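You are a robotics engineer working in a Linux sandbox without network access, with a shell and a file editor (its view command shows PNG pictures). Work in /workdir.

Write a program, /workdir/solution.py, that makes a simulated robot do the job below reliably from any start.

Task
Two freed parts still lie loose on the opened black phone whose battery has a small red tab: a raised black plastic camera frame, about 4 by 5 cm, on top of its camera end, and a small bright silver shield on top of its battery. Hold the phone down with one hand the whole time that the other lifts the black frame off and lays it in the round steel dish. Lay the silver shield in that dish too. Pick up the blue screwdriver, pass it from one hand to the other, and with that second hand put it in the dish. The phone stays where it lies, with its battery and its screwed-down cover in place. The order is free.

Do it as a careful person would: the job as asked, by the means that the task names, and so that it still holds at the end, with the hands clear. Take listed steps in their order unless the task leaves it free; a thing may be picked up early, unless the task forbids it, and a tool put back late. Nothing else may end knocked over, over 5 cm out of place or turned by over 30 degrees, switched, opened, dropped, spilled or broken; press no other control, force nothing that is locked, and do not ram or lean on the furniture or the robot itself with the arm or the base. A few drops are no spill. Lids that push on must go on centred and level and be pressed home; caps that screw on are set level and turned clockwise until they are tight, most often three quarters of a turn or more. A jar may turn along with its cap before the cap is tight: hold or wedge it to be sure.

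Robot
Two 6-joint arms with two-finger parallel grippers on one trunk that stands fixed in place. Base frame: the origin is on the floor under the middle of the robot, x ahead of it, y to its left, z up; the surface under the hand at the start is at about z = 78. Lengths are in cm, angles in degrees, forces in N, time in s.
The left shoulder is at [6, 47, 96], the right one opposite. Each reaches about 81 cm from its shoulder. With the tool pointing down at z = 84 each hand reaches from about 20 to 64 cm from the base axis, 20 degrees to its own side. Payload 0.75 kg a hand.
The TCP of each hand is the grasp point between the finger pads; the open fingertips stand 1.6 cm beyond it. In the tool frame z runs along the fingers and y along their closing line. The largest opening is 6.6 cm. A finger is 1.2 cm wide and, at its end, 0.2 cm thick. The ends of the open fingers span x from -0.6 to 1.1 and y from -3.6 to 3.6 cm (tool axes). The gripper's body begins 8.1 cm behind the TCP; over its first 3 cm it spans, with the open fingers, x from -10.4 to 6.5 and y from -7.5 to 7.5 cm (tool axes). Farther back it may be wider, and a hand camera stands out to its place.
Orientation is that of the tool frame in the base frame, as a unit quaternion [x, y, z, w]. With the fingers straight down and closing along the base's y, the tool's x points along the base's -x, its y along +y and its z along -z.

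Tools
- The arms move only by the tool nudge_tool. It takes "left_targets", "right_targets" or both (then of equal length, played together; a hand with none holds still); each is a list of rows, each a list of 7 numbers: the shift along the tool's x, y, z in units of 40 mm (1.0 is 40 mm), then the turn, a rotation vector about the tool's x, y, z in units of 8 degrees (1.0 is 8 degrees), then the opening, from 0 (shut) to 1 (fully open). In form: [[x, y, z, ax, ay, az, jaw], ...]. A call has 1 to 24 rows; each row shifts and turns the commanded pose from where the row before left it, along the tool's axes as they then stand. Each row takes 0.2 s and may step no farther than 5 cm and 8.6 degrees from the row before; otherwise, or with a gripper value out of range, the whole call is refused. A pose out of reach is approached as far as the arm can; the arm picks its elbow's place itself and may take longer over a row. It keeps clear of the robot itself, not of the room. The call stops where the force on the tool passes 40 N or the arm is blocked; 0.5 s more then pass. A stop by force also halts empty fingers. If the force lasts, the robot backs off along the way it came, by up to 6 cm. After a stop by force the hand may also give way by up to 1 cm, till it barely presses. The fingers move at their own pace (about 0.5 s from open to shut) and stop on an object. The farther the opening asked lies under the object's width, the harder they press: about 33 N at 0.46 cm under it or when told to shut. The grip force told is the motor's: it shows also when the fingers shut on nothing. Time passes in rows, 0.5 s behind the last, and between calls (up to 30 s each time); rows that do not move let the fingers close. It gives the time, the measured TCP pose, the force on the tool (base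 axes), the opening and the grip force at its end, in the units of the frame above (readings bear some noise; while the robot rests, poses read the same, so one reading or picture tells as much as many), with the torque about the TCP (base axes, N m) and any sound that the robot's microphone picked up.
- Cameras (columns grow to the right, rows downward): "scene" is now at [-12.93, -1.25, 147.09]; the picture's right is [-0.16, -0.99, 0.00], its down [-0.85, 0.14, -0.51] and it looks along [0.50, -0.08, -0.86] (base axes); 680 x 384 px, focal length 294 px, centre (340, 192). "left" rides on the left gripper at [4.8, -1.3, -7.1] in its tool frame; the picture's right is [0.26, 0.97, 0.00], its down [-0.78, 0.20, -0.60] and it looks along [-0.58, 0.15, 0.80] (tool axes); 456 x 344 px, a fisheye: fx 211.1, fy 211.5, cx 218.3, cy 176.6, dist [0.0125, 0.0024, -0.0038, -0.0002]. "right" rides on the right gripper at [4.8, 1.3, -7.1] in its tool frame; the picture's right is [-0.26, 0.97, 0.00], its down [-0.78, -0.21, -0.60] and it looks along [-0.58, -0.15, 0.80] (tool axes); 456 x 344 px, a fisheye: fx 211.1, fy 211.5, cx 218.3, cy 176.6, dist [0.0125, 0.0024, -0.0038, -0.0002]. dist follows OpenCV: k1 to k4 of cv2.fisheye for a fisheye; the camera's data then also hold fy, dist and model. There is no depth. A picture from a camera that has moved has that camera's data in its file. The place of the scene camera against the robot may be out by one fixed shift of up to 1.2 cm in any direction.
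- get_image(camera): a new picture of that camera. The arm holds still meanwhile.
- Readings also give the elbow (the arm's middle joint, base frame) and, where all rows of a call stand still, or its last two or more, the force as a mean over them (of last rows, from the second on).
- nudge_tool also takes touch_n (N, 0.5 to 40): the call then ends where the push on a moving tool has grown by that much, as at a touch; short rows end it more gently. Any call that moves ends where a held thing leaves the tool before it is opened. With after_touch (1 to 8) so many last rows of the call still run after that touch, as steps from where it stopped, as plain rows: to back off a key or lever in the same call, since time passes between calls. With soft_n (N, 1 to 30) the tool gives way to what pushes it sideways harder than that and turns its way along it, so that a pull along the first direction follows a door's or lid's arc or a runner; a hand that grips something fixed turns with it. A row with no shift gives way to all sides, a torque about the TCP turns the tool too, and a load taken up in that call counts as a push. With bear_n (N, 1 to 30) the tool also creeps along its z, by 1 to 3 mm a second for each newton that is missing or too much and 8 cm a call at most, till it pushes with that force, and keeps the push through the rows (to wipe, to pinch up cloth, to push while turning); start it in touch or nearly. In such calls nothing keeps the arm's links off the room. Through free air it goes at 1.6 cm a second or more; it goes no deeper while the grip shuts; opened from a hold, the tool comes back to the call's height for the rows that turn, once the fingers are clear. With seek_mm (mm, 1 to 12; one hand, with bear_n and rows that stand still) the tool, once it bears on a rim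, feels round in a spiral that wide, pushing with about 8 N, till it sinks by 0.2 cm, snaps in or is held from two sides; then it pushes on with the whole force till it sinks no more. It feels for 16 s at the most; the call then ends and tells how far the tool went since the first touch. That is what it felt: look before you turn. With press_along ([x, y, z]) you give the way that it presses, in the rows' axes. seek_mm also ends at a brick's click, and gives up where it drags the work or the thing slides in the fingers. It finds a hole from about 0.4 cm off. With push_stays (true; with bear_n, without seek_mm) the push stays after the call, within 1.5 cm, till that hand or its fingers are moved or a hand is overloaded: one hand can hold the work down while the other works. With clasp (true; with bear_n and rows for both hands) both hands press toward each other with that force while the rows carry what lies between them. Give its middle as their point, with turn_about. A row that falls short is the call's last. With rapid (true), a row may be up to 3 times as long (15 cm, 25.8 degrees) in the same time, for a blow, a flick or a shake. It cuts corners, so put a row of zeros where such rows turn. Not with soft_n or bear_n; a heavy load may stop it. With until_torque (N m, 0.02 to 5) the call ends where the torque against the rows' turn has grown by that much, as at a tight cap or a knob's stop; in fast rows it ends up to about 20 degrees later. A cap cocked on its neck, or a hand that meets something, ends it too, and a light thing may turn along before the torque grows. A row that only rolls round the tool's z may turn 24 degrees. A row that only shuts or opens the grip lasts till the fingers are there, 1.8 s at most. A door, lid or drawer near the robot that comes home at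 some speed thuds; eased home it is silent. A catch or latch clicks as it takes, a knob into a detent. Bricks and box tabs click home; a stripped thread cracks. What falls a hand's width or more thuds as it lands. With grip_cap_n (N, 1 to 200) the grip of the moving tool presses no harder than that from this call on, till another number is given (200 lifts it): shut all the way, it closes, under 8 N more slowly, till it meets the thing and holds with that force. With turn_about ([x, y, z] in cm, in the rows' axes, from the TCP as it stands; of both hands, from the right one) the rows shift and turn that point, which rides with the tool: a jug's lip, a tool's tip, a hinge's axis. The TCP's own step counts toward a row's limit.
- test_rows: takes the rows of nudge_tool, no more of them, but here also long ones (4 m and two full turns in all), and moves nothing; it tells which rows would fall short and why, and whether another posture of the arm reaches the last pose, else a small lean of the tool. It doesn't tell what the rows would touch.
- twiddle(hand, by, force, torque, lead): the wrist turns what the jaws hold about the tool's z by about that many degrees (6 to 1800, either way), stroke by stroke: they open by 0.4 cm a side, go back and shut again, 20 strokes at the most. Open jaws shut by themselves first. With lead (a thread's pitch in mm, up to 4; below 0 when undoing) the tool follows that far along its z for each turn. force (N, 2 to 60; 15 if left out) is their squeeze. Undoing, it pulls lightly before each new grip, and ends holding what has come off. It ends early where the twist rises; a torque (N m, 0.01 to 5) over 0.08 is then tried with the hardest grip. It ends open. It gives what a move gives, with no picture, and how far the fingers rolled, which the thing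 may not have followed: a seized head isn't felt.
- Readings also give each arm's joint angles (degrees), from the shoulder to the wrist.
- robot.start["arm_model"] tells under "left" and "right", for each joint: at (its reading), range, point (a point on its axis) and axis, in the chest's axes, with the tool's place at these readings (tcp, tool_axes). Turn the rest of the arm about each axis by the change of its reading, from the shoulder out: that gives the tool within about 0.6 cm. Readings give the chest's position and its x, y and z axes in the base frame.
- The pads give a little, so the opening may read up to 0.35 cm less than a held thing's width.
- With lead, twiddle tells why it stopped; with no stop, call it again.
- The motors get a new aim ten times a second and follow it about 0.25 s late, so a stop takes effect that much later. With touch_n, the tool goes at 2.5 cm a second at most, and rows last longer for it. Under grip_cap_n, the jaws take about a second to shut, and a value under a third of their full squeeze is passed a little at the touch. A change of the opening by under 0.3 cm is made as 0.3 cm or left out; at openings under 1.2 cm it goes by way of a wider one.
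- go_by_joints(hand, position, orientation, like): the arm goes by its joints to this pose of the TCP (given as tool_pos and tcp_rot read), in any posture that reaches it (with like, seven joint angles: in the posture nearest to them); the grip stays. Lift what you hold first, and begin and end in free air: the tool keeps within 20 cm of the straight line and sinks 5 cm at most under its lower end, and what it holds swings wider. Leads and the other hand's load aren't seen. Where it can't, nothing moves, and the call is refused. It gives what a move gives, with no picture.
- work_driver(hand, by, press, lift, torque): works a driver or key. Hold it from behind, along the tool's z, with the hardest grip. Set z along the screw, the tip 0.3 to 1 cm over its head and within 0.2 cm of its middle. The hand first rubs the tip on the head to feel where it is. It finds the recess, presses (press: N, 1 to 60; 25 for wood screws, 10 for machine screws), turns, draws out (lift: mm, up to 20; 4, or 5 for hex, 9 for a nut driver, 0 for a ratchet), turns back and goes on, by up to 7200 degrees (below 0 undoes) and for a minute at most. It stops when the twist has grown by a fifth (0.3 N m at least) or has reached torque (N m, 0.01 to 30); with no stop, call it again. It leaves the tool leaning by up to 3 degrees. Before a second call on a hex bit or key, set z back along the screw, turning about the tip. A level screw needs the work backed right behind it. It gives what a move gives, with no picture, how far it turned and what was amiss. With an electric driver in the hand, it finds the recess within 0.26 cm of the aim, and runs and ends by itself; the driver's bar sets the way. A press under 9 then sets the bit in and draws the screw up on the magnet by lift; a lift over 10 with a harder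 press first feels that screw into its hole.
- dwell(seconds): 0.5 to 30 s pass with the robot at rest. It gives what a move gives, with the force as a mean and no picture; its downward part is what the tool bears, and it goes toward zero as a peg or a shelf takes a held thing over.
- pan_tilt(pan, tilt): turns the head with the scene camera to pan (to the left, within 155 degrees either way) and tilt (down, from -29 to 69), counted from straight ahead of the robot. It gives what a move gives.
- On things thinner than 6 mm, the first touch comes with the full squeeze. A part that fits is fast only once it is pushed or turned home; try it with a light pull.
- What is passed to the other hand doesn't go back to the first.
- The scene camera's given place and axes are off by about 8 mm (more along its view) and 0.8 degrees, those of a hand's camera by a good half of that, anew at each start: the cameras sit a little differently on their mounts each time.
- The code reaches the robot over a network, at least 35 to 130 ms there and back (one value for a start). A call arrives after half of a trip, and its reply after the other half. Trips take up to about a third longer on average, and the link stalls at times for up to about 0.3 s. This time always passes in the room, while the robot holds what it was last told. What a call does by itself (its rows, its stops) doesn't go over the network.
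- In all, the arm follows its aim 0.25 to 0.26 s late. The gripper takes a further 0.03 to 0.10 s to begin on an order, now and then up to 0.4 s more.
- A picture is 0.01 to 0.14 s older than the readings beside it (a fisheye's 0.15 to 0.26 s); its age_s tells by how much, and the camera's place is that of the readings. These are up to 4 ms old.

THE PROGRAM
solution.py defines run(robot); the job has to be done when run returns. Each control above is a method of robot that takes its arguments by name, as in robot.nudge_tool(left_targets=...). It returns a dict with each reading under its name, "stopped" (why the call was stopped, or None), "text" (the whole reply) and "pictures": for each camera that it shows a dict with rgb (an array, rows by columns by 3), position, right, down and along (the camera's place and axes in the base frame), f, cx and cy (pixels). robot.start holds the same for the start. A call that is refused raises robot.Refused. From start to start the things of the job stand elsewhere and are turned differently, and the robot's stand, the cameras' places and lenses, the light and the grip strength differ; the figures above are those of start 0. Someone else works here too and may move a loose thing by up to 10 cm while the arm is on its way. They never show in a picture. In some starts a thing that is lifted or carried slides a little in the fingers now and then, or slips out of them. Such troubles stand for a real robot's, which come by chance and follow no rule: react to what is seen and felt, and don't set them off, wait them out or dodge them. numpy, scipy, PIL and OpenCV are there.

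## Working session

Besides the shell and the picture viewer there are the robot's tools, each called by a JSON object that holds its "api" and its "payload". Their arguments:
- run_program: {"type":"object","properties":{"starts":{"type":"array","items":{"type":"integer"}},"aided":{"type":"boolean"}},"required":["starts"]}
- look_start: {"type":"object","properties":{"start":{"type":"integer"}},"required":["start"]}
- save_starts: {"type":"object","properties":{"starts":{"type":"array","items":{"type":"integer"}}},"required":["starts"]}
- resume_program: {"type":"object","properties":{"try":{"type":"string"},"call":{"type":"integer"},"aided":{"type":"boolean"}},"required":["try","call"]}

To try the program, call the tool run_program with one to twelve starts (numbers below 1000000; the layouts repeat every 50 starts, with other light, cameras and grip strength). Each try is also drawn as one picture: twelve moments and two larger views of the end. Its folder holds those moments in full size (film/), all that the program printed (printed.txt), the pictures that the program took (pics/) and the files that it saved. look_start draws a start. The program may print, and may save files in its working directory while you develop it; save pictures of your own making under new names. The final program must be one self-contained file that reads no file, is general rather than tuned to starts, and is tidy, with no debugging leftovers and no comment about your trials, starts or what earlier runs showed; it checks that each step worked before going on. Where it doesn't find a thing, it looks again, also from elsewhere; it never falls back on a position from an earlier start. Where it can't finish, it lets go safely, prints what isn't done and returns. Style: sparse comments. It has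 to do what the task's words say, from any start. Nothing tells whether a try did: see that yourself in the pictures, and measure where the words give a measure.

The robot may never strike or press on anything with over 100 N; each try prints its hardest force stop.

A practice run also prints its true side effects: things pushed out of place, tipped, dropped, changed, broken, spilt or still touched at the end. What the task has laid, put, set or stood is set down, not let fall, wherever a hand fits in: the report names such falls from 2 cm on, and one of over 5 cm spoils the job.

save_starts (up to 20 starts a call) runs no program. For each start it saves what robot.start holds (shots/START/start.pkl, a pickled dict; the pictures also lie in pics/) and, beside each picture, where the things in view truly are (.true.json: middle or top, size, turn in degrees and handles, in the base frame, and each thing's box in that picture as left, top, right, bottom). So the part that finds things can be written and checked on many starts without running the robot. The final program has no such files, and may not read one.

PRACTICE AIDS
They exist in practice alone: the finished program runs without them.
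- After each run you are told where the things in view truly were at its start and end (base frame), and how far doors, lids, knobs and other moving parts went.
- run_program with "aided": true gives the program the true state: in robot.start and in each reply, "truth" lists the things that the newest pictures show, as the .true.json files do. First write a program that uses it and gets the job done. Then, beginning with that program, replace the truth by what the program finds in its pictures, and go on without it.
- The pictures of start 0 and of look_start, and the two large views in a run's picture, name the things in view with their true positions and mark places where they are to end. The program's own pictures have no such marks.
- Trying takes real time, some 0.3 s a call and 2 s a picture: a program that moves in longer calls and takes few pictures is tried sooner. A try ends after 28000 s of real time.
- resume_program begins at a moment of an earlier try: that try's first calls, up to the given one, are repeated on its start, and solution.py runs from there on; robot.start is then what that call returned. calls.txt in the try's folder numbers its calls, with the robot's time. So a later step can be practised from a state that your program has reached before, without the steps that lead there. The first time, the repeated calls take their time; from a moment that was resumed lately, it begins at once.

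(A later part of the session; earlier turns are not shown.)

View /workdir/v/a.png

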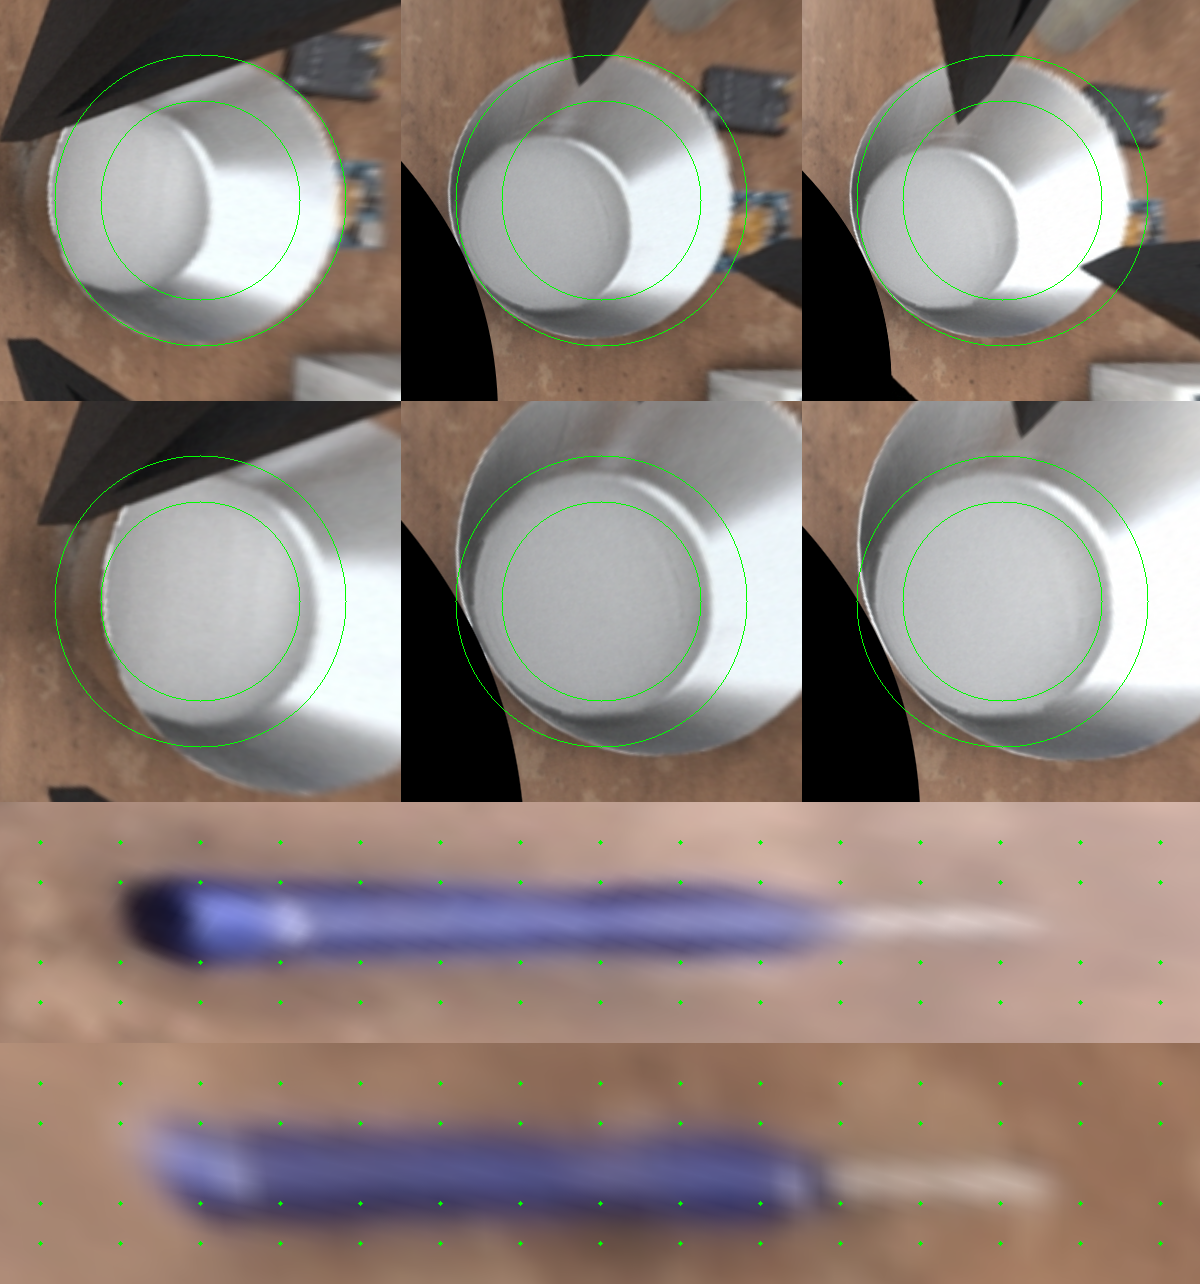

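```bash
cd /workdir && ls . src dev runs && cat build.sh && cat src/00_base.py src/10_fingers.py
```

```text
.:
__pycache__
build.sh
dev
mont.py
pics
runs
shots
solution.py
src
start0
tab.py
v

dev:
V.pkl
a1.py
a10.py
a2.py
a3.py
a4.py
a5.py
a6.py
a7.py
a8.py
a9.py
b1.py
b2.py
b3.py
cam.py
debug.py
e1.py
e2.py
e3.py
e4.py
e5.py
fing.py
fix.py
kin.py
lib0.py
load.py
mounts.pkl
plot.py
reg.py
show.py
tmpl.npy

runs:
003_start0
004_start0
005_start2
005_start4
005_start9
006_start0
007_start3

src:
00_base.py
10_fingers.py
20_phone.py
30_arm.py
#!/bin/bash
# build.sh [experiment.py] : debug build;  build.sh final : without debugging lines
cd /workdir
if [ "$1" = final ]; then cat src/*.py | grep -v '# DEBUG$' > solution.py
else cat src/*.py $1 dev/debug.py > solution.py; fi
python3 -m py_compile solution.py
"""Clear the loose parts off the opened phone and hand the screwdriver over into the dish.

Lengths are in cm and angles in degrees. Poses are 4 x 4 matrices; the pose of a hand is
that of the middle of its fingertip edge, with the tool's axes.
"""
import itertools

import cv2
import numpy as np
from scipy.ndimage import map_coordinates
from scipy.optimize import least_squares
from scipy.spatial.transform import Rotation

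TABLE = 78.0
UP = np.array([0.0, 0.0, 1.0])
MAX_OPENING = 6.6
TIP = np.array([0.27, 0.0, 1.6])
TIP_HALF_WIDTH = 0.48


class Trouble(Exception):
    """A step did not work out."""


# ---------------------------------------------------------------- geometry

def turn(axes, *angles):
    return Rotation.from_euler(axes, angles if len(axes) > 1 else angles[0], degrees=True).as_matrix()


def pose(place=(0, 0, 0), axes=np.eye(3)):
    matrix = np.eye(4)
    matrix[:3, :3], matrix[:3, 3] = axes, place
    return matrix


def apply(matrix, points):
    return np.asarray(points, float) @ matrix[:3, :3].T + matrix[:3, 3]


def shifted(matrix, offset):
    return pose(offset) @ matrix


def raised(matrix, height):
    return shifted(matrix, UP * height)


def twist(a, b):
    """Rotation vector from the axes of pose a to those of b, in a's axes."""
    return Rotation.from_matrix(a[:3, :3].T @ b[:3, :3]).as_rotvec(degrees=True)


def gap(a, b):
    return np.linalg.norm(a[:3, 3] - b[:3, 3]), np.linalg.norm(twist(a, b))


def heading(vector):
    return np.degrees(np.arctan2(vector[1], vector[0]))


def unit(vector):
    return vector / np.linalg.norm(vector, axis=-1, keepdims=True)


def hand_axes(yaw=0.0, pitch=0.0, roll=0.0):
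    """Fingers down, the camera behind; pitch swings the fingertips ahead, roll to the left."""
    return turn('ZXY', yaw, roll, 180 - pitch)


# ---------------------------------------------------------------- cameras

class View:
    """A picture with the pose of its camera (x right, y down, z ahead)."""

    def __init__(self, picture, camera=None, free=None):
        self.picture = picture
        self.rgb = np.asarray(picture['rgb'], np.float32) / 255
        self.focal = np.array([picture['f'], picture.get('fy', picture['f'])])
        self.centre = np.array([picture['cx'], picture['cy']])
        self.fisheye = picture['dist'] if picture.get('model') == 'fisheye' else None
        if camera is None:
            axes = np.array([picture['right'], picture['down'], picture['along']]).T
            camera = pose(picture['position'], Rotation.from_matrix(axes).as_matrix())
        self.camera = camera
        self.free = np.ones(self.rgb.shape[:2], np.float32) if free is None else free

    def stretch(self, angle):
        return np.polyval([*self.fisheye[::-1], 1], angle ** 2)

    def project(self, points, camera=None):
        q = apply(np.linalg.inv(self.camera if camera is None else camera), points)
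        if self.fisheye is None:
            return q[..., :2] / np.maximum(q[..., 2:], 1e-3) * self.focal + self.centre
        radius = np.hypot(q[..., 0], q[..., 1]) + 1e-9
        angle = np.minimum(np.arctan2(radius, q[..., 2]), 1.5)
        return q[..., :2] * (angle * self.stretch(angle) / radius)[..., None] * self.focal + self.centre

    def rays(self, pixels):
        m = (np.asarray(pixels, float) - self.centre) / self.focal
        radius = np.linalg.norm(m, axis=-1, keepdims=True) + 1e-9
        angle = np.arctan(radius) if self.fisheye is None else radius
        if self.fisheye is not None:
            for _ in range(5):
                angle = radius / self.stretch(angle)
        return np.concatenate([m * np.sin(angle) / radius, np.cos(angle)], -1) @ self.camera[:3, :3].T

    def on_level(self, pixels, z):
        rays, eye = self.rays(pixels), self.camera[:3, 3]
        return eye + rays * (z - eye[2]) / np.minimum(rays[..., 2:], -1e-3)

    def sample(self, points, camera=None):
        """Colours at a grid of points, and whether each is in free view."""
        u, v = np.moveaxis(self.project(points, camera).astype(np.float32), -1, 0)
        return cv2.remap(self.rgb, u, v, cv2.INTER_LINEAR), cv2.remap(self.free, u, v, cv2.INTER_LINEAR)


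def plane_grid(half_x, half_y, cell):
    x, y = np.meshgrid(np.arange(-half_x, half_x + 1e-6, cell), np.arange(-half_y, half_y + 1e-6, cell))
    return np.stack([x, y, np.zeros_like(x)], -1)


def blur(image, sigma):
    return cv2.GaussianBlur(image.astype(np.float32), (0, 0), sigma)


def find_edges(image, pixels, normals, reach):
    """The steepest rise in brightness along each normal, and its height."""
    steps = np.arange(-reach - 1, reach + 1.01, 0.25)
    line = pixels[:, None] + normals[:, None] * steps[:, None]
    values = map_coordinates(image, [line[..., 1], line[..., 0]], order=1, mode='nearest')
    rise = values[:, 8:] - values[:, :-8]
    best = np.clip(rise.argmax(1), 1, rise.shape[1] - 2)
    before, peak, after = (rise[np.arange(len(rise)), best + k] for k in (-1, 0, 1))
    fraction = np.clip(0.5 * (before - after) / np.minimum(before - 2 * peak + after, -1e-9), -1, 1)
    return pixels + normals * (steps[best + 4] + 0.25 * fraction)[:, None], peak


# ---------------------------------------------------------------- the fingers in the hand camera

# One finger, shut, in the tool's frame: its outline at the tip, and two convex parts.
FINGER_EDGES = [((1.48, 1.79, -2.0), (0.75, 0.24, 1.6), 14),
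                ((0.75, 0.0, 1.6), (-0.2, 0.0, 1.62), 4),
                ((-0.2, 0.0, 1.62), (-2.27, 0.57, -4.0), 14)]
FINGER_PARTS = [[(0.75, 0, 1.6), (-0.2, 0, 1.6), (0.75, 0.25, 1.6), (-0.2, 0.25, 1.6),
                 (1.9, 0.4, -3.9), (1.9, 2.6, -3.9), (-2.8, 0.7, -5.3), (-2.8, 2.0, -5.3)],
                [(1.9, 0.4, -3.7), (1.9, 2.6, -3.7), (2.7, 0.4, -4.4), (2.7, 2.6, -4.4),
                 (2.7, 0.4, -5.5), (2.7, 2.6, -5.5), (2.0, 0.6, -7.5), (2.0, 2.6, -7.5),
                 (-2.8, 0.7, -5.3), (-2.8, 0.7, -7.5)]]
LENS_ANGLE = 1.08


def finger_points(points, opening, side):
    return (np.asarray(points, float) + [0, opening / 2, 0]) * [1, side, 1] - TIP


def free_of_fingers(view, mount, opening):
    """Mask of the pixels that show neither a finger nor the lens's rim."""
    hidden = np.zeros(view.rgb.shape[:2], np.uint8)
    share = np.linspace(0, 1, 6)[:, None, None, None]
    for side, part in itertools.product((1, -1), FINGER_PARTS):
        corners = finger_points(part, opening, side)
        points = (corners[:, None] * share + corners[None] * (1 - share)).reshape(-1, 3)
        cv2.fillConvexPoly(hidden, cv2.convexHull(view.project(points, mount).astype(np.int32)), 1)
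    hidden = cv2.dilate(hidden, np.ones((7, 7), np.uint8))
    rows, columns = np.indices(hidden.shape)
    hidden[np.hypot(columns - view.centre[0], rows - view.centre[1]) > LENS_ANGLE * view.focal[0]] = 1
    return (1 - hidden).astype(np.float32)


def finger_outline(view, mount, opening):
    pixels, normals = [], []
    for side, (start, end, count) in itertools.product((1, -1), FINGER_EDGES):
        share = np.linspace(0, 1, count + 2)[1:-1, None]
        a, b = (view.project(finger_points(start + s * np.subtract(end, start), opening, side), mount)
                for s in (share, share + 0.01))
        pixels.append(a)
        normals.append(unit(b - a) @ [[0, side], [-side, 0]])
    return np.concatenate(pixels), np.concatenate(normals)


def fit_mount(view, mount, opening):
    """The camera's true pose on the hand, from the outline of the open fingers; None if unclear."""
    def moved(x):
        return pose(mount[:3, 3] + x[:3], Rotation.from_rotvec(x[3:]).as_matrix() @ mount[:3, :3])

    red = blur(view.rgb[..., 0], 0.7)
    x = np.zeros(6)
    for reach in (22, 10, 4):
        edges, height = find_edges(red, *finger_outline(view, moved(x), opening), reach)
        clear = height > 0.06

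        def misfit(x):
            pixels, normals = finger_outline(view, moved(x), opening)
            return np.r_[((edges - pixels) * normals).sum(1) * clear, x[:3], 150 * x[3:]]

        fit = least_squares(misfit, x, loss='cauchy', f_scale=reach / 10)
        x = fit.x
    agree = clear & (np.abs(fit.fun[:-6]) < 0.8)
    return moved(x) if agree.mean() > 0.8 and np.linalg.norm(x[:3]) < 1.5 else None
```

```bash
cd /workdir && cat src/20_phone.py src/30_arm.py
```

```text
# ---------------------------------------------------------------- the phone

# The phone's frame lies in the middle of its top face, with x toward the camera end.
PHONE_TOP = TABLE + 0.7
PHONE_SHAPE = (0, 0, 7.33, 3.59, 0.9)
FRAME_SEAT = (4.93, -0.52)
FRAME_SHAPE = (0, 0, 2.85, 2.0, 0.8)
SHIELD_SEAT = (-1.44, -0.02)
SHIELD_SHAPE = (0, 0, 1.81, 0.9, 0)
# Brightness, then middle, half sizes and corner radius, in the order of painting.
PHONE_PATCHES = [
    (0.80, *PHONE_SHAPE), (0.29, 0, 0, 7.15, 3.36, 0.75), (0.45, -7.3, -0.03, 0.2, 0.44, 0),
    (0.16, -0.92, 0, 3.92, 3.33, 0), (0.29, -0.92, 0, 3.72, 3.05, 0.2),
    (0.88, -6.03, 0.55, 0.44, 0.26, 0), (0.58, -5.28, -1.3, 0.22, 0.57, 0),
    (0.55, -3.92, 2.1, 0.39, 0.38, 0), (0.36, -1.05, 0.05, 1.12, 2.5, 0),
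    (0.55, -1.26, 2.72, 0.43, 0.38, 0), (0.48, 0.7, 1.48, 0.19, 1.08, 0),
    (0.45, 1.87, 1.33, 0.2, 1.23, 0), (0.78, 1.5, -1.91, 0.4, 0.21, 0),
    (0.75, 6.43, 1.8, 0.56, 0.53, 0.2), (0.18, 6.48, 1.78, 0.27, 0.27, 0.27),
    (0.80, 4.1, -2.5, 0.85, 0.25, 0.2), (0.60, 3.87, 1.93, 0.1, 0.1, 0.1),
    *[(0.82, x, y, 0.16, 0.16, 0.16) for x, y in ((3.63, 3.08), (5.22, 3.08), (3.6, -3.1), (6.55, -3.1))],
    *[(value, -2.85, y, r, r, r) for y in (2.12, 1.07, -1.02, -2.08) for value, r in ((0.55, 0.37), (0.33, 0.28))]]
PHONE_TRACK = [(-6.5, 3.25), (-6.5, 1.35), (-6.95, 1.03), (-6.95, -0.02),
               (-6.27, -0.57), (-6.27, -1.8), (-6.82, -1.92), (-6.82, -3.25)]


def outside(points, x, y, half_x, half_y, radius):
    """Signed distance from a rounded rectangle."""
    a, b = np.abs(points[..., 0] - x) - half_x + radius, np.abs(points[..., 1] - y) - half_y + radius
    return np.hypot(np.maximum(a, 0), np.maximum(b, 0)) + np.minimum(np.maximum(a, b), 0) - radius


def draw_phone(points, cell, loose_parts=False):
    image = np.full(points.shape[:2], 0.52)
    patches = PHONE_PATCHES
    if loose_parts:
        patches = patches + [(0.26, *FRAME_SEAT, *FRAME_SHAPE[2:]), (0.85, *SHIELD_SEAT, *SHIELD_SHAPE[2:])]
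    for value, *shape in patches:
        image += (value - image) * np.clip(0.5 - outside(points, *shape) / cell, 0, 1)
    track = np.full(image.shape, np.inf)
    for a, b in zip(np.array(PHONE_TRACK), np.array(PHONE_TRACK[1:])):
        along = np.clip((points[..., :2] - a) @ (b - a) / ((b - a) @ (b - a)), 0, 1)
        track = np.minimum(track, np.linalg.norm(points[..., :2] - a - along[..., None] * (b - a), axis=-1))
    return (image + 0.025 / cell * np.clip(1 - track / cell, 0, 1)).astype(np.float32)


def correlate(image, seen, template):
    """Normalised correlation over the seen pixels only."""
    def total(a, b):
        return cv2.matchTemplate(a.astype(np.float32), b.astype(np.float32), cv2.TM_CCORR)

    ones = np.ones_like(template)
    count = total(seen, ones) + 1e-3
    mean_i, mean_t = total(image * seen, ones) / count, total(seen, template) / count
    spread_i = total(image ** 2 * seen, ones) / count - mean_i ** 2
    spread_t = total(seen, template ** 2) / count - mean_t ** 2
    score = (total(image * seen, template) / count - mean_i * mean_t) / np.sqrt(np.maximum(spread_i * spread_t, 1e-6))
    return score * np.minimum(1, count / (0.4 * template.size))


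def search_phone(view, guess, reach, yaws):
    """The phone's rough pose near a guess, and the quality of the match."""
    cell = 0.25
    template = blur(draw_phone(plane_grid(8, 4.5, cell), cell, True), 1)
    best = (guess, -1)
    for yaw in yaws:
        frame = guess @ pose(axes=turn('z', yaw))
        colour, seen = view.sample(apply(frame, plane_grid(8 + reach, 4.5 + reach, cell)))
        score = correlate(blur(colour.mean(2), 0.8), seen, template)
        _, value, _, (i, j) = cv2.minMaxLoc(score)
        if value > best[1]:
            best = (frame @ pose((i * cell - reach, j * cell - reach, 0)), value)
    return best


def align_phone(view, phone):
    """The camera's pose against the phone, fitted to its fixed markings, and the fit's quality."""
    camera = np.linalg.inv(phone) @ view.camera
    quality = 0
    for cell, sigma, hold in ((0.1, 0.4, 10), (0.1, 0.2, 1), (0.05, 0.09, 0.1)):
        points = plane_grid(7.8, 4.1, cell)
        model = draw_phone(points, cell)
        fixed = ((outside(points, *PHONE_SHAPE) < max(0.1, sigma))
                 & (outside(points, *FRAME_SEAT, *FRAME_SHAPE[2:]) > 0.3)
                 & (outside(points, *SHIELD_SEAT, *SHIELD_SHAPE[2:]) > 0.25))
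        for _ in range(15):
            colour, seen = view.sample(points, camera)
            seen = seen * fixed
            near, wide = (blur(seen, s / cell) + 1e-4 for s in (sigma, 4 * sigma + 0.2))
            use = (seen > 0.5) & (near > 0.6)
            if use.sum() * cell ** 2 < 12:
                return camera, 0
            a, b = (blur(image * seen, sigma / cell) / near - blur(image * seen, (4 * sigma + 0.2) / cell) / wide
                    for image in (colour.mean(2), model))
            quality = np.corrcoef(a[use], b[use])[0, 1]
            a *= b[use].std() / (a[use].std() * max(quality, 0.5) + 1e-6)
            gy, gx = (g[use] for g in np.gradient((a + b) / 2, cell))
            ray = points[use] - camera[:3, 3]
            slope = np.stack([gx, gy, -(gx * ray[:, 0] + gy * ray[:, 1]) / ray[:, 2]], 1)
            jacobian = np.hstack([slope, np.cross(points[use], slope)])
            error = (a - b)[use]
            weighted = jacobian.T / (1 + error ** 2 / (4 * np.mean(error ** 2)))
            normal = weighted @ jacobian
            damping = hold * 0.01 * np.trace(normal[:2, :2]) * np.diag([0, 0, 0.005, 1, 1, 0.1])
            step = np.linalg.lstsq(normal + damping, weighted @ error, rcond=None)[0]
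            camera = pose(step[:3], Rotation.from_rotvec(step[3:]).as_matrix()) @ camera
            if np.abs(step[:3]).max() < 0.003 and np.abs(step[3:]).max() < 4e-4:
                break
    return camera, quality


# ---------------------------------------------------------------- the arms

class Arm:
    """One arm. Its readings are off, so it keeps a correction that the hand camera updates."""

    def __init__(self, robot, name):
        self.robot, self.name = robot, name
        self.side = 1 if name == 'left' else -1
        model = robot.start['arm_model'][name]
        shoulder, elbow, wrist, tcp = np.array([*(model['point'][i] for i in (1, 3, 5)), model['tcp']])
        self.shoulder = shoulder + robot.start['chest position']
        self.upper, self.fore = np.linalg.norm(elbow - shoulder), np.linalg.norm(wrist - elbow)
        self.wrist = -TIP - UP * np.linalg.norm(tcp - wrist)
        self.slip, self.skew = np.zeros(3), np.eye(3)
        # How far each joint stays behind its command, going down and going up.
        self.lag = np.array([[-0.15, -1.3, -0.3, -0.2, -0.3, -0.2], [0.15, 0.5, 0.55, 0.2, 0.3, 0.2]])
        self.note(robot.start)
        self.command = self.reading
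        self.jaw = MAX_OPENING
        self.mount = np.linalg.inv(self.reading) @ View(robot.start['pictures'][name]).camera

    def note(self, reply):
        axes = Rotation.from_quat(reply[self.name + '_tcp_rot']).as_matrix()
        self.reading = pose(reply[self.name + '_tool_pos'], axes) @ pose(TIP)
        self.opening = reply[self.name + '_grip_width']
        self.squeeze = reply[self.name + '_grasp_force']
        self.force = np.array(reply.get(self.name + '_mean force', reply[self.name + '_wrist_force']))

    @property
    def pose(self):
        return pose(self.reading[:3, 3] + self.slip, self.skew @ self.reading[:3, :3])

    @property
    def place(self):
        return self.pose[:3, 3]

    def as_read(self, target):
        return pose(target[:3, 3] - self.slip, self.skew.T @ target[:3, :3])

    def correct(self, true_pose):
        self.slip = true_pose[:3, 3] - self.reading[:3, 3]
        self.skew = true_pose[:3, :3] @ self.reading[:3, :3].T

    def joints(self, hand):
        """Waist, upper arm from upright, elbow, and the wrist's roll, bend and roll."""
        x, y, z = apply(hand, self.wrist) - self.shoulder
        out = np.hypot(x, y)
        span = min(np.hypot(out, z), self.upper + self.fore - 1e-6)
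        a, b = self.upper, self.fore
        at_shoulder, at_elbow = np.degrees(np.arccos([(a * a + span * span - b * b) / (2 * a * span),
                                                      (span * span - a * a - b * b) / (2 * a * b)]))
        waist, lean = heading((x, y)), heading((z, out)) - at_shoulder
        m = turn('ZY', waist, lean + at_elbow - 90).T @ hand[:3, :3] @ turn('y', -90)
        return np.array([waist, lean, at_elbow, heading((-m[2, 0], m[1, 0])),
                         np.degrees(np.arccos(np.clip(m[0, 0], -1, 1))), heading((m[0, 2], m[0, 1]))])

    def hand_at(self, joints):
        waist, lean, elbow = joints[:3]
        forearm = turn('ZY', waist, lean + elbow - 90)
        axes = forearm @ turn('XYX', *joints[3:]) @ turn('y', 90)
        wrist = self.shoulder + self.upper * turn('ZY', waist, lean)[:, 2] + self.fore * forearm[:, 0]
        return pose(wrist - axes @ self.wrist, axes)

    def strain(self, target):
        """0 where the arm holds the pose at ease, 1 and more at its limits."""
        _, lean, elbow, roll, bend, spin = self.joints(self.as_read(target))
        return max(0, (lean - 66) / 12, (50 - elbow) / 32, (elbow - 140) / 20, (abs(roll) - 70) / 60,
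                   (35 - bend) / 23, (bend - 105) / 15, (abs(spin) - 145) / 22)

    def path(self, start, end, step):
        """Straight for the fingertips, while the hand turns as its joints would turn it."""
        first, last = self.joints(start), self.joints(end)
        length, angle = gap(start, end)
        count = int(np.ceil(max(length / step, angle / 6, np.abs(last - first).max() / 6, 1)))
        return [pose(start[:3, 3] + (end[:3, 3] - start[:3, 3]) * share,
                     self.hand_at(first + (last - first) * share)[:3, :3])
                for share in np.arange(1, count) / count] + [end]

    def commands(self, path):
        """Poses to command so that the joints, for all their friction, follow the path."""
        anchor = self.joints(self.reading)
        lead = self.joints(self.command) - anchor
        way = np.zeros(6, int)
        result = []
        for point in path:
            joints = self.joints(point)
            moving = np.abs(joints - anchor) > 0.06
            way[moving] = np.sign(joints - anchor)[moving]
            lead[moving] = np.where(way > 0, self.lag[1], self.lag[0])[moving]
            anchor[moving] = joints[moving]
            result.append(self.hand_at(joints + lead) @ np.linalg.inv(self.hand_at(joints)) @ point)
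        return result, way

    def play(self, commands, rest=0, **options):
        """Run the commanded poses. Returns False if the arm did not get through them."""
        poses = [self.command]
        for goal in commands:
            start = poses[-1]
            length, angle = gap(start, goal)
            count = int(np.ceil(max(length / 4.4, angle / 8.2, 1)))
            poses += [pose(start[:3, 3] + (goal[:3, 3] - start[:3, 3]) * k / count,
                           start[:3, :3] @ Rotation.from_rotvec(twist(start, goal) * k / count, True).as_matrix())
                      for k in range(1, count + 1)]
        poses += poses[-1:] * rest
        for first in range(0, len(poses) - 1, 24):
            part = poses[first:first + 25]
            tools = [p @ pose(-TIP) for p in part]
            rows = [[*(np.linalg.inv(a) @ b)[:3, 3] / 4, *twist(a, b) / 8, self.jaw / MAX_OPENING]
                    for a, b in zip(tools, tools[1:])]
            reply = self.robot.nudge_tool(**{self.name + '_targets': np.round(rows, 5).tolist()}, **options)
            self.note(reply)
            self.command = part[-1]
            if reply['stopped'] or 'as far as the arm can' in reply['text']:
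                say('stopped', self.name, reply['stopped'], reply['text'].split('\n')[-8:-3] if not reply['stopped'] else '')  # DEBUG
                self.command = self.reading
                return False
        return True

    def move(self, *targets, step=2.5, rest=2, free=True):
        """Through the targets, to the last one. In free air it learns the joints' lag."""
        path = [self.reading]
        for target in targets:
            path += self.path(path[-1], self.as_read(target), step)
        before = self.joints(self.reading)
        commands, way = self.commands(path[1:])
        done = self.play(commands, rest)
        after = self.joints(self.reading)
        if done and free and rest:
            lag = np.clip(self.joints(self.command) - after, -2.5, 2.5)
            for j in np.flatnonzero((after - before) * way > 0.15):
                self.lag[int(way[j] > 0), j] += 0.7 * (lag[j] - self.lag[int(way[j] > 0), j])
        say('move', self.name, 'to', targets[-1][:3, 3], 'off', self.place - targets[-1][:3, 3], round(gap(self.pose, targets[-1])[1], 1), 'F', self.force, 'w', self.opening)  # DEBUG
        return done

    def settle(self, target, within=0.15):
        for _ in range(4):
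            length, angle = gap(self.pose, target)
            if length < within and angle < 5 * within:
                return
            self.move(target, step=1.0)

    def set_jaw(self, opening, rest=2, **options):
        self.jaw = float(np.clip(opening, 0, MAX_OPENING))
        self.play([], 1 + rest, **options)

    def look(self):
        self.note(self.robot.dwell(seconds=0.5))
        view = View(self.robot.get_image(camera=self.name)['pictures'][self.name], self.pose @ self.mount)
        view.free = free_of_fingers(view, self.mount, self.opening)
        keep(self.name, view, self)  # DEBUG
        return view
```

```bash
cd /workdir && cat dev/debug.py dev/fix.py dev/e4.py dev/load.py dev/show.py mont.py dev/plot.py tab.py
```

```text
import pickle
np.set_printoptions(precision=2, suppress=True, linewidth=250)
LOGF = []
KEPT = []
def say(*a):
    LOGF.append(' '.join(str(x) for x in a))
def keep(tag, view, arm=None):
    KEPT.append(dict(tag=tag, picture=view.picture, camera=view.camera, line=len(LOGF), **({} if arm is None else dict(reading=arm.reading, pose=arm.pose, mount=arm.mount, opening=arm.opening))))
    say('pic', len(KEPT) - 1, tag)
class Spy:
    def __init__(s, robot): s.r = robot; s.n = 0; s.truth = {}; s.up(robot.start)
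    def up(s, r):
        for t in r.get('truth') or []: s.truth[t['name']] = t
    def __getattr__(s, k):
        f = getattr(s.r, k)
        if k in ('start', 'Refused'): return f
        def g(**a):
            r = f(**a); s.n += 1; s.up(r); s.last = r
            ex = [l for l in r['text'].split('\n') if not l.startswith(('left_', 'right_', 'time', 'chest', 'head pan', 'taken', 'left joints', 'right joints', 'truth'))]
            if ex: say('   [call %d]' % s.n, k, ' / '.join(ex)[:300])
            return r
        return g
_run = run
def run(robot):
    global SPY
    SPY = Spy(robot)
    global say
    def say(*a): LOGF.append('%3d ' % SPY.n + ' '.join(str(x) for x in a))
    try:
        _run(SPY)
    finally:
        open('log.txt', 'w').write('\n'.join(LOGF) + '\n')
        pickle.dump(KEPT, open('kept.pkl', 'wb'))
def fix(arm, phone):
    view = arm.look()
    rough, q0 = search_phone(view, phone, 4, range(-12, 13, 4))
    cam, q = align_phone(view, rough)
    old = arm.pose
    arm.correct(phone @ cam @ np.linalg.inv(arm.mount))
    say('fix', round(q0,2), round(q,2), 'shift', arm.place - old[:3,3], twist(old, arm.pose), 'at', apply(np.linalg.inv(phone), arm.place), 'tilt', np.degrees(arm.pose[2,:2]))
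def fix(arm, phone):
    view = arm.look()
    rough, q0 = search_phone(view, phone, 4, range(-12, 13, 4))
    cam, q = align_phone(view, rough)
    old = arm.pose
    arm.correct(phone @ cam @ np.linalg.inv(arm.mount))
    say('fix', round(q0,2), round(q,2), 'shift', arm.place - old[:3,3], twist(old, arm.pose), 'at', apply(np.linalg.inv(phone), arm.place), 'tilt', np.degrees(arm.pose[2,:2]))
def run(robot):
    L, R = Arm(robot, 'left'), Arm(robot, 'right')
    for a in (L, R):
        a.mount = fit_mount(View(robot.start['pictures'][a.name]), a.mount, a.opening)
        say(a.joints(a.reading), robot.start[a.name+'_joint angles'], gap(a.hand_at(a.joints(a.reading)), a.reading))
    phone = pose([*robot.truth['opened phone']['centre'][:2], PHONE_TOP])
    R.move(pose((28, -28, 100), hand_axes()))
    goal = phone @ pose((*SHIELD_SEAT, 0), hand_axes())
    L.move(raised(goal, 6))
    fix(L, phone)
    L.jaw = 3.0
    L.move(raised(goal, 2.5)); fix(L, phone)
    L.move(raised(goal, 1.0), step=1); fix(L, phone)
    L.settle(raised(goal, 1.0)); fix(L, phone)
    for d in (0.3, 0, -.3, -.6, -1):
        L.move(raised(goal, d), step=.3, free=False); fix(L, phone)
    L.set_jaw(0, grip_cap_n=8, rest=6); say('shut', L.opening, L.squeeze); fix(L, phone)
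    L.move(raised(goal, 3), step=.5, free=False); fix(L, phone); say(L.opening, L.squeeze)
    L.move(raised(goal, 8)); fix(L, phone); say(L.opening, L.squeeze)
import glob,pickle,sys
def code(upto='99'):
    return ''.join(open(f).read() for f in sorted(glob.glob('/workdir/src/*.py')) if f.split('/')[-1][:2]<=upto)
exec(code(),globals())
np.set_printoptions(precision=2, suppress=True, linewidth=200)
sys.path.append('/workdir'); from mont import mont
def rd(r,h): return pose(r[h+'_tool_pos'],Rotation.from_quat(r[h+'_tcp_rot']).as_matrix())@pose(TIP)
def shot(s): return pickle.load(open(f'/workdir/shots/{s}/start.pkl','rb'))
def truth(s):
    import json; T={}
    for c in ('scene','left','right'):
        for t in json.load(open(f'/workdir/shots/{s}/pics/000_{c}.true.json'))['things']: T[t['name']]=t
    return T
def u8(a): return (np.clip(a,0,1)*255).astype(np.uint8)[...,::-1].copy() if a.ndim==3 else cv2.cvtColor((np.clip(a,0,1)*255).astype(np.uint8),cv2.COLOR_GRAY2BGR)
import sys,pickle,cv2,numpy as np
sys.path.append('/workdir'); from mont import mont
run=sys.argv[1];K=pickle.load(open(f'/workdir/runs/{run}/kept.pkl','rb'));cols=int(sys.argv[2]);sc=float(sys.argv[3])
ims=[]
for i in (map(int,sys.argv[4:]) if sys.argv[4:] else range(len(K))):
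    im=K[i]['picture']['rgb'][...,::-1].copy();cv2.putText(im,f"{i} {K[i]['tag']}",(3,14),0,.5,(0,255,0),1);ims.append(im)
mont(ims,'/workdir/v/a.png',cols,sc)
import sys,cv2,numpy as np
def mont(files,out,cols=3,scale=1.0):
    ims=[cv2.imread(f) if isinstance(f,str) else f for f in files]
    ims=[cv2.resize(i,None,fx=scale,fy=scale,interpolation=cv2.INTER_CUBIC) for i in ims]
    h=max(i.shape[0] for i in ims);w=max(i.shape[1] for i in ims)
    rows=(len(ims)+cols-1)//cols
    M=np.zeros((rows*h,cols*w,3),np.uint8)
    for k,i in enumerate(ims):
        M[k//cols*h:k//cols*h+i.shape[0],k%cols*w:k%cols*w+i.shape[1]]=i
    cv2.imwrite(out,M)
if __name__=='__main__':
    mont(sys.argv[4:],sys.argv[1],int(sys.argv[2]),float(sys.argv[3]))
import numpy as np, cv2
def panel(series,title='',w=300,h=240,line=False):
    im=np.full((h,w,3),255,np.uint8)
    X=np.concatenate([np.asarray(s[0],float) for s in series]);Y=np.concatenate([np.asarray(s[1],float) for s in series])
    x0,x1,y0,y1=X.min(),X.max(),Y.min(),Y.max()
    if x1==x0:x1+=1
    if y1==y0:y1+=1
    f=lambda x,y:(int(40+(x-x0)/(x1-x0)*(w-50)),int(h-20-(y-y0)/(y1-y0)*(h-40)))
    if y0<0<y1: cv2.line(im,f(x0,0),f(x1,0),(200,200,200))
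    if x0<0<x1: cv2.line(im,f(0,y0),f(0,y1),(200,200,200))
    for s,c in zip(series,[(200,0,0),(0,0,220),(0,150,0),(0,140,200),(150,0,150),(0,0,0)]*4):
        pts=[f(x,y) for x,y in zip(*s)]
        for p in pts: cv2.circle(im,p,2,c,-1)
        if line: cv2.polylines(im,[np.array(pts)],False,c)
    T=lambda t,p:cv2.putText(im,t,p,0,.4,(0,0,0),1,16)
    T(title,(45,12));T('%.2f'%y1,(0,24));T('%.2f'%y0,(0,h-20));T('%.2f'%x0,(35,h-5));T('%.2f'%x1,(w-45,h-5))
    return im
def grid(ps,cols,out):
    while len(ps)%cols: ps.append(np.zeros_like(ps[0]))
    cv2.imwrite(out,np.vstack([np.hstack(ps[i:i+cols]) for i in range(0,len(ps),cols)]))
import json,pickle,glob,os
for s in sorted(int(os.path.basename(p)) for p in glob.glob('shots/*')):
    T={}
    for c in ('scene','left','right'):
        for t in json.load(open(f'shots/{s}/pics/000_{c}.true.json'))['things']: T[t['name']]=t
    d=pickle.load(open(f'shots/{s}/start.pkl','rb'))
    print(s,' | '.join(f"{n.split()[-1][:6]} {T[n]['centre']} {T[n]['yaw']:.0f}" for n in ['opened phone','camera frame','shield can','blue screwdriver','steel parts dish'] if n in T), [n for n in T if n not in ['opened phone','camera frame','shield can','blue screwdriver','steel parts dish','phone battery','board cover']])
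    print('      ',[T[n]['size'] for n in ['opened phone','camera frame','shield can','blue screwdriver','steel parts dish'] if n in T], d['left_tool_pos'],d['right_tool_pos'],d['head pan, tilt'],d['pictures']['scene']['position'],d['pictures']['scene']['f'])
```

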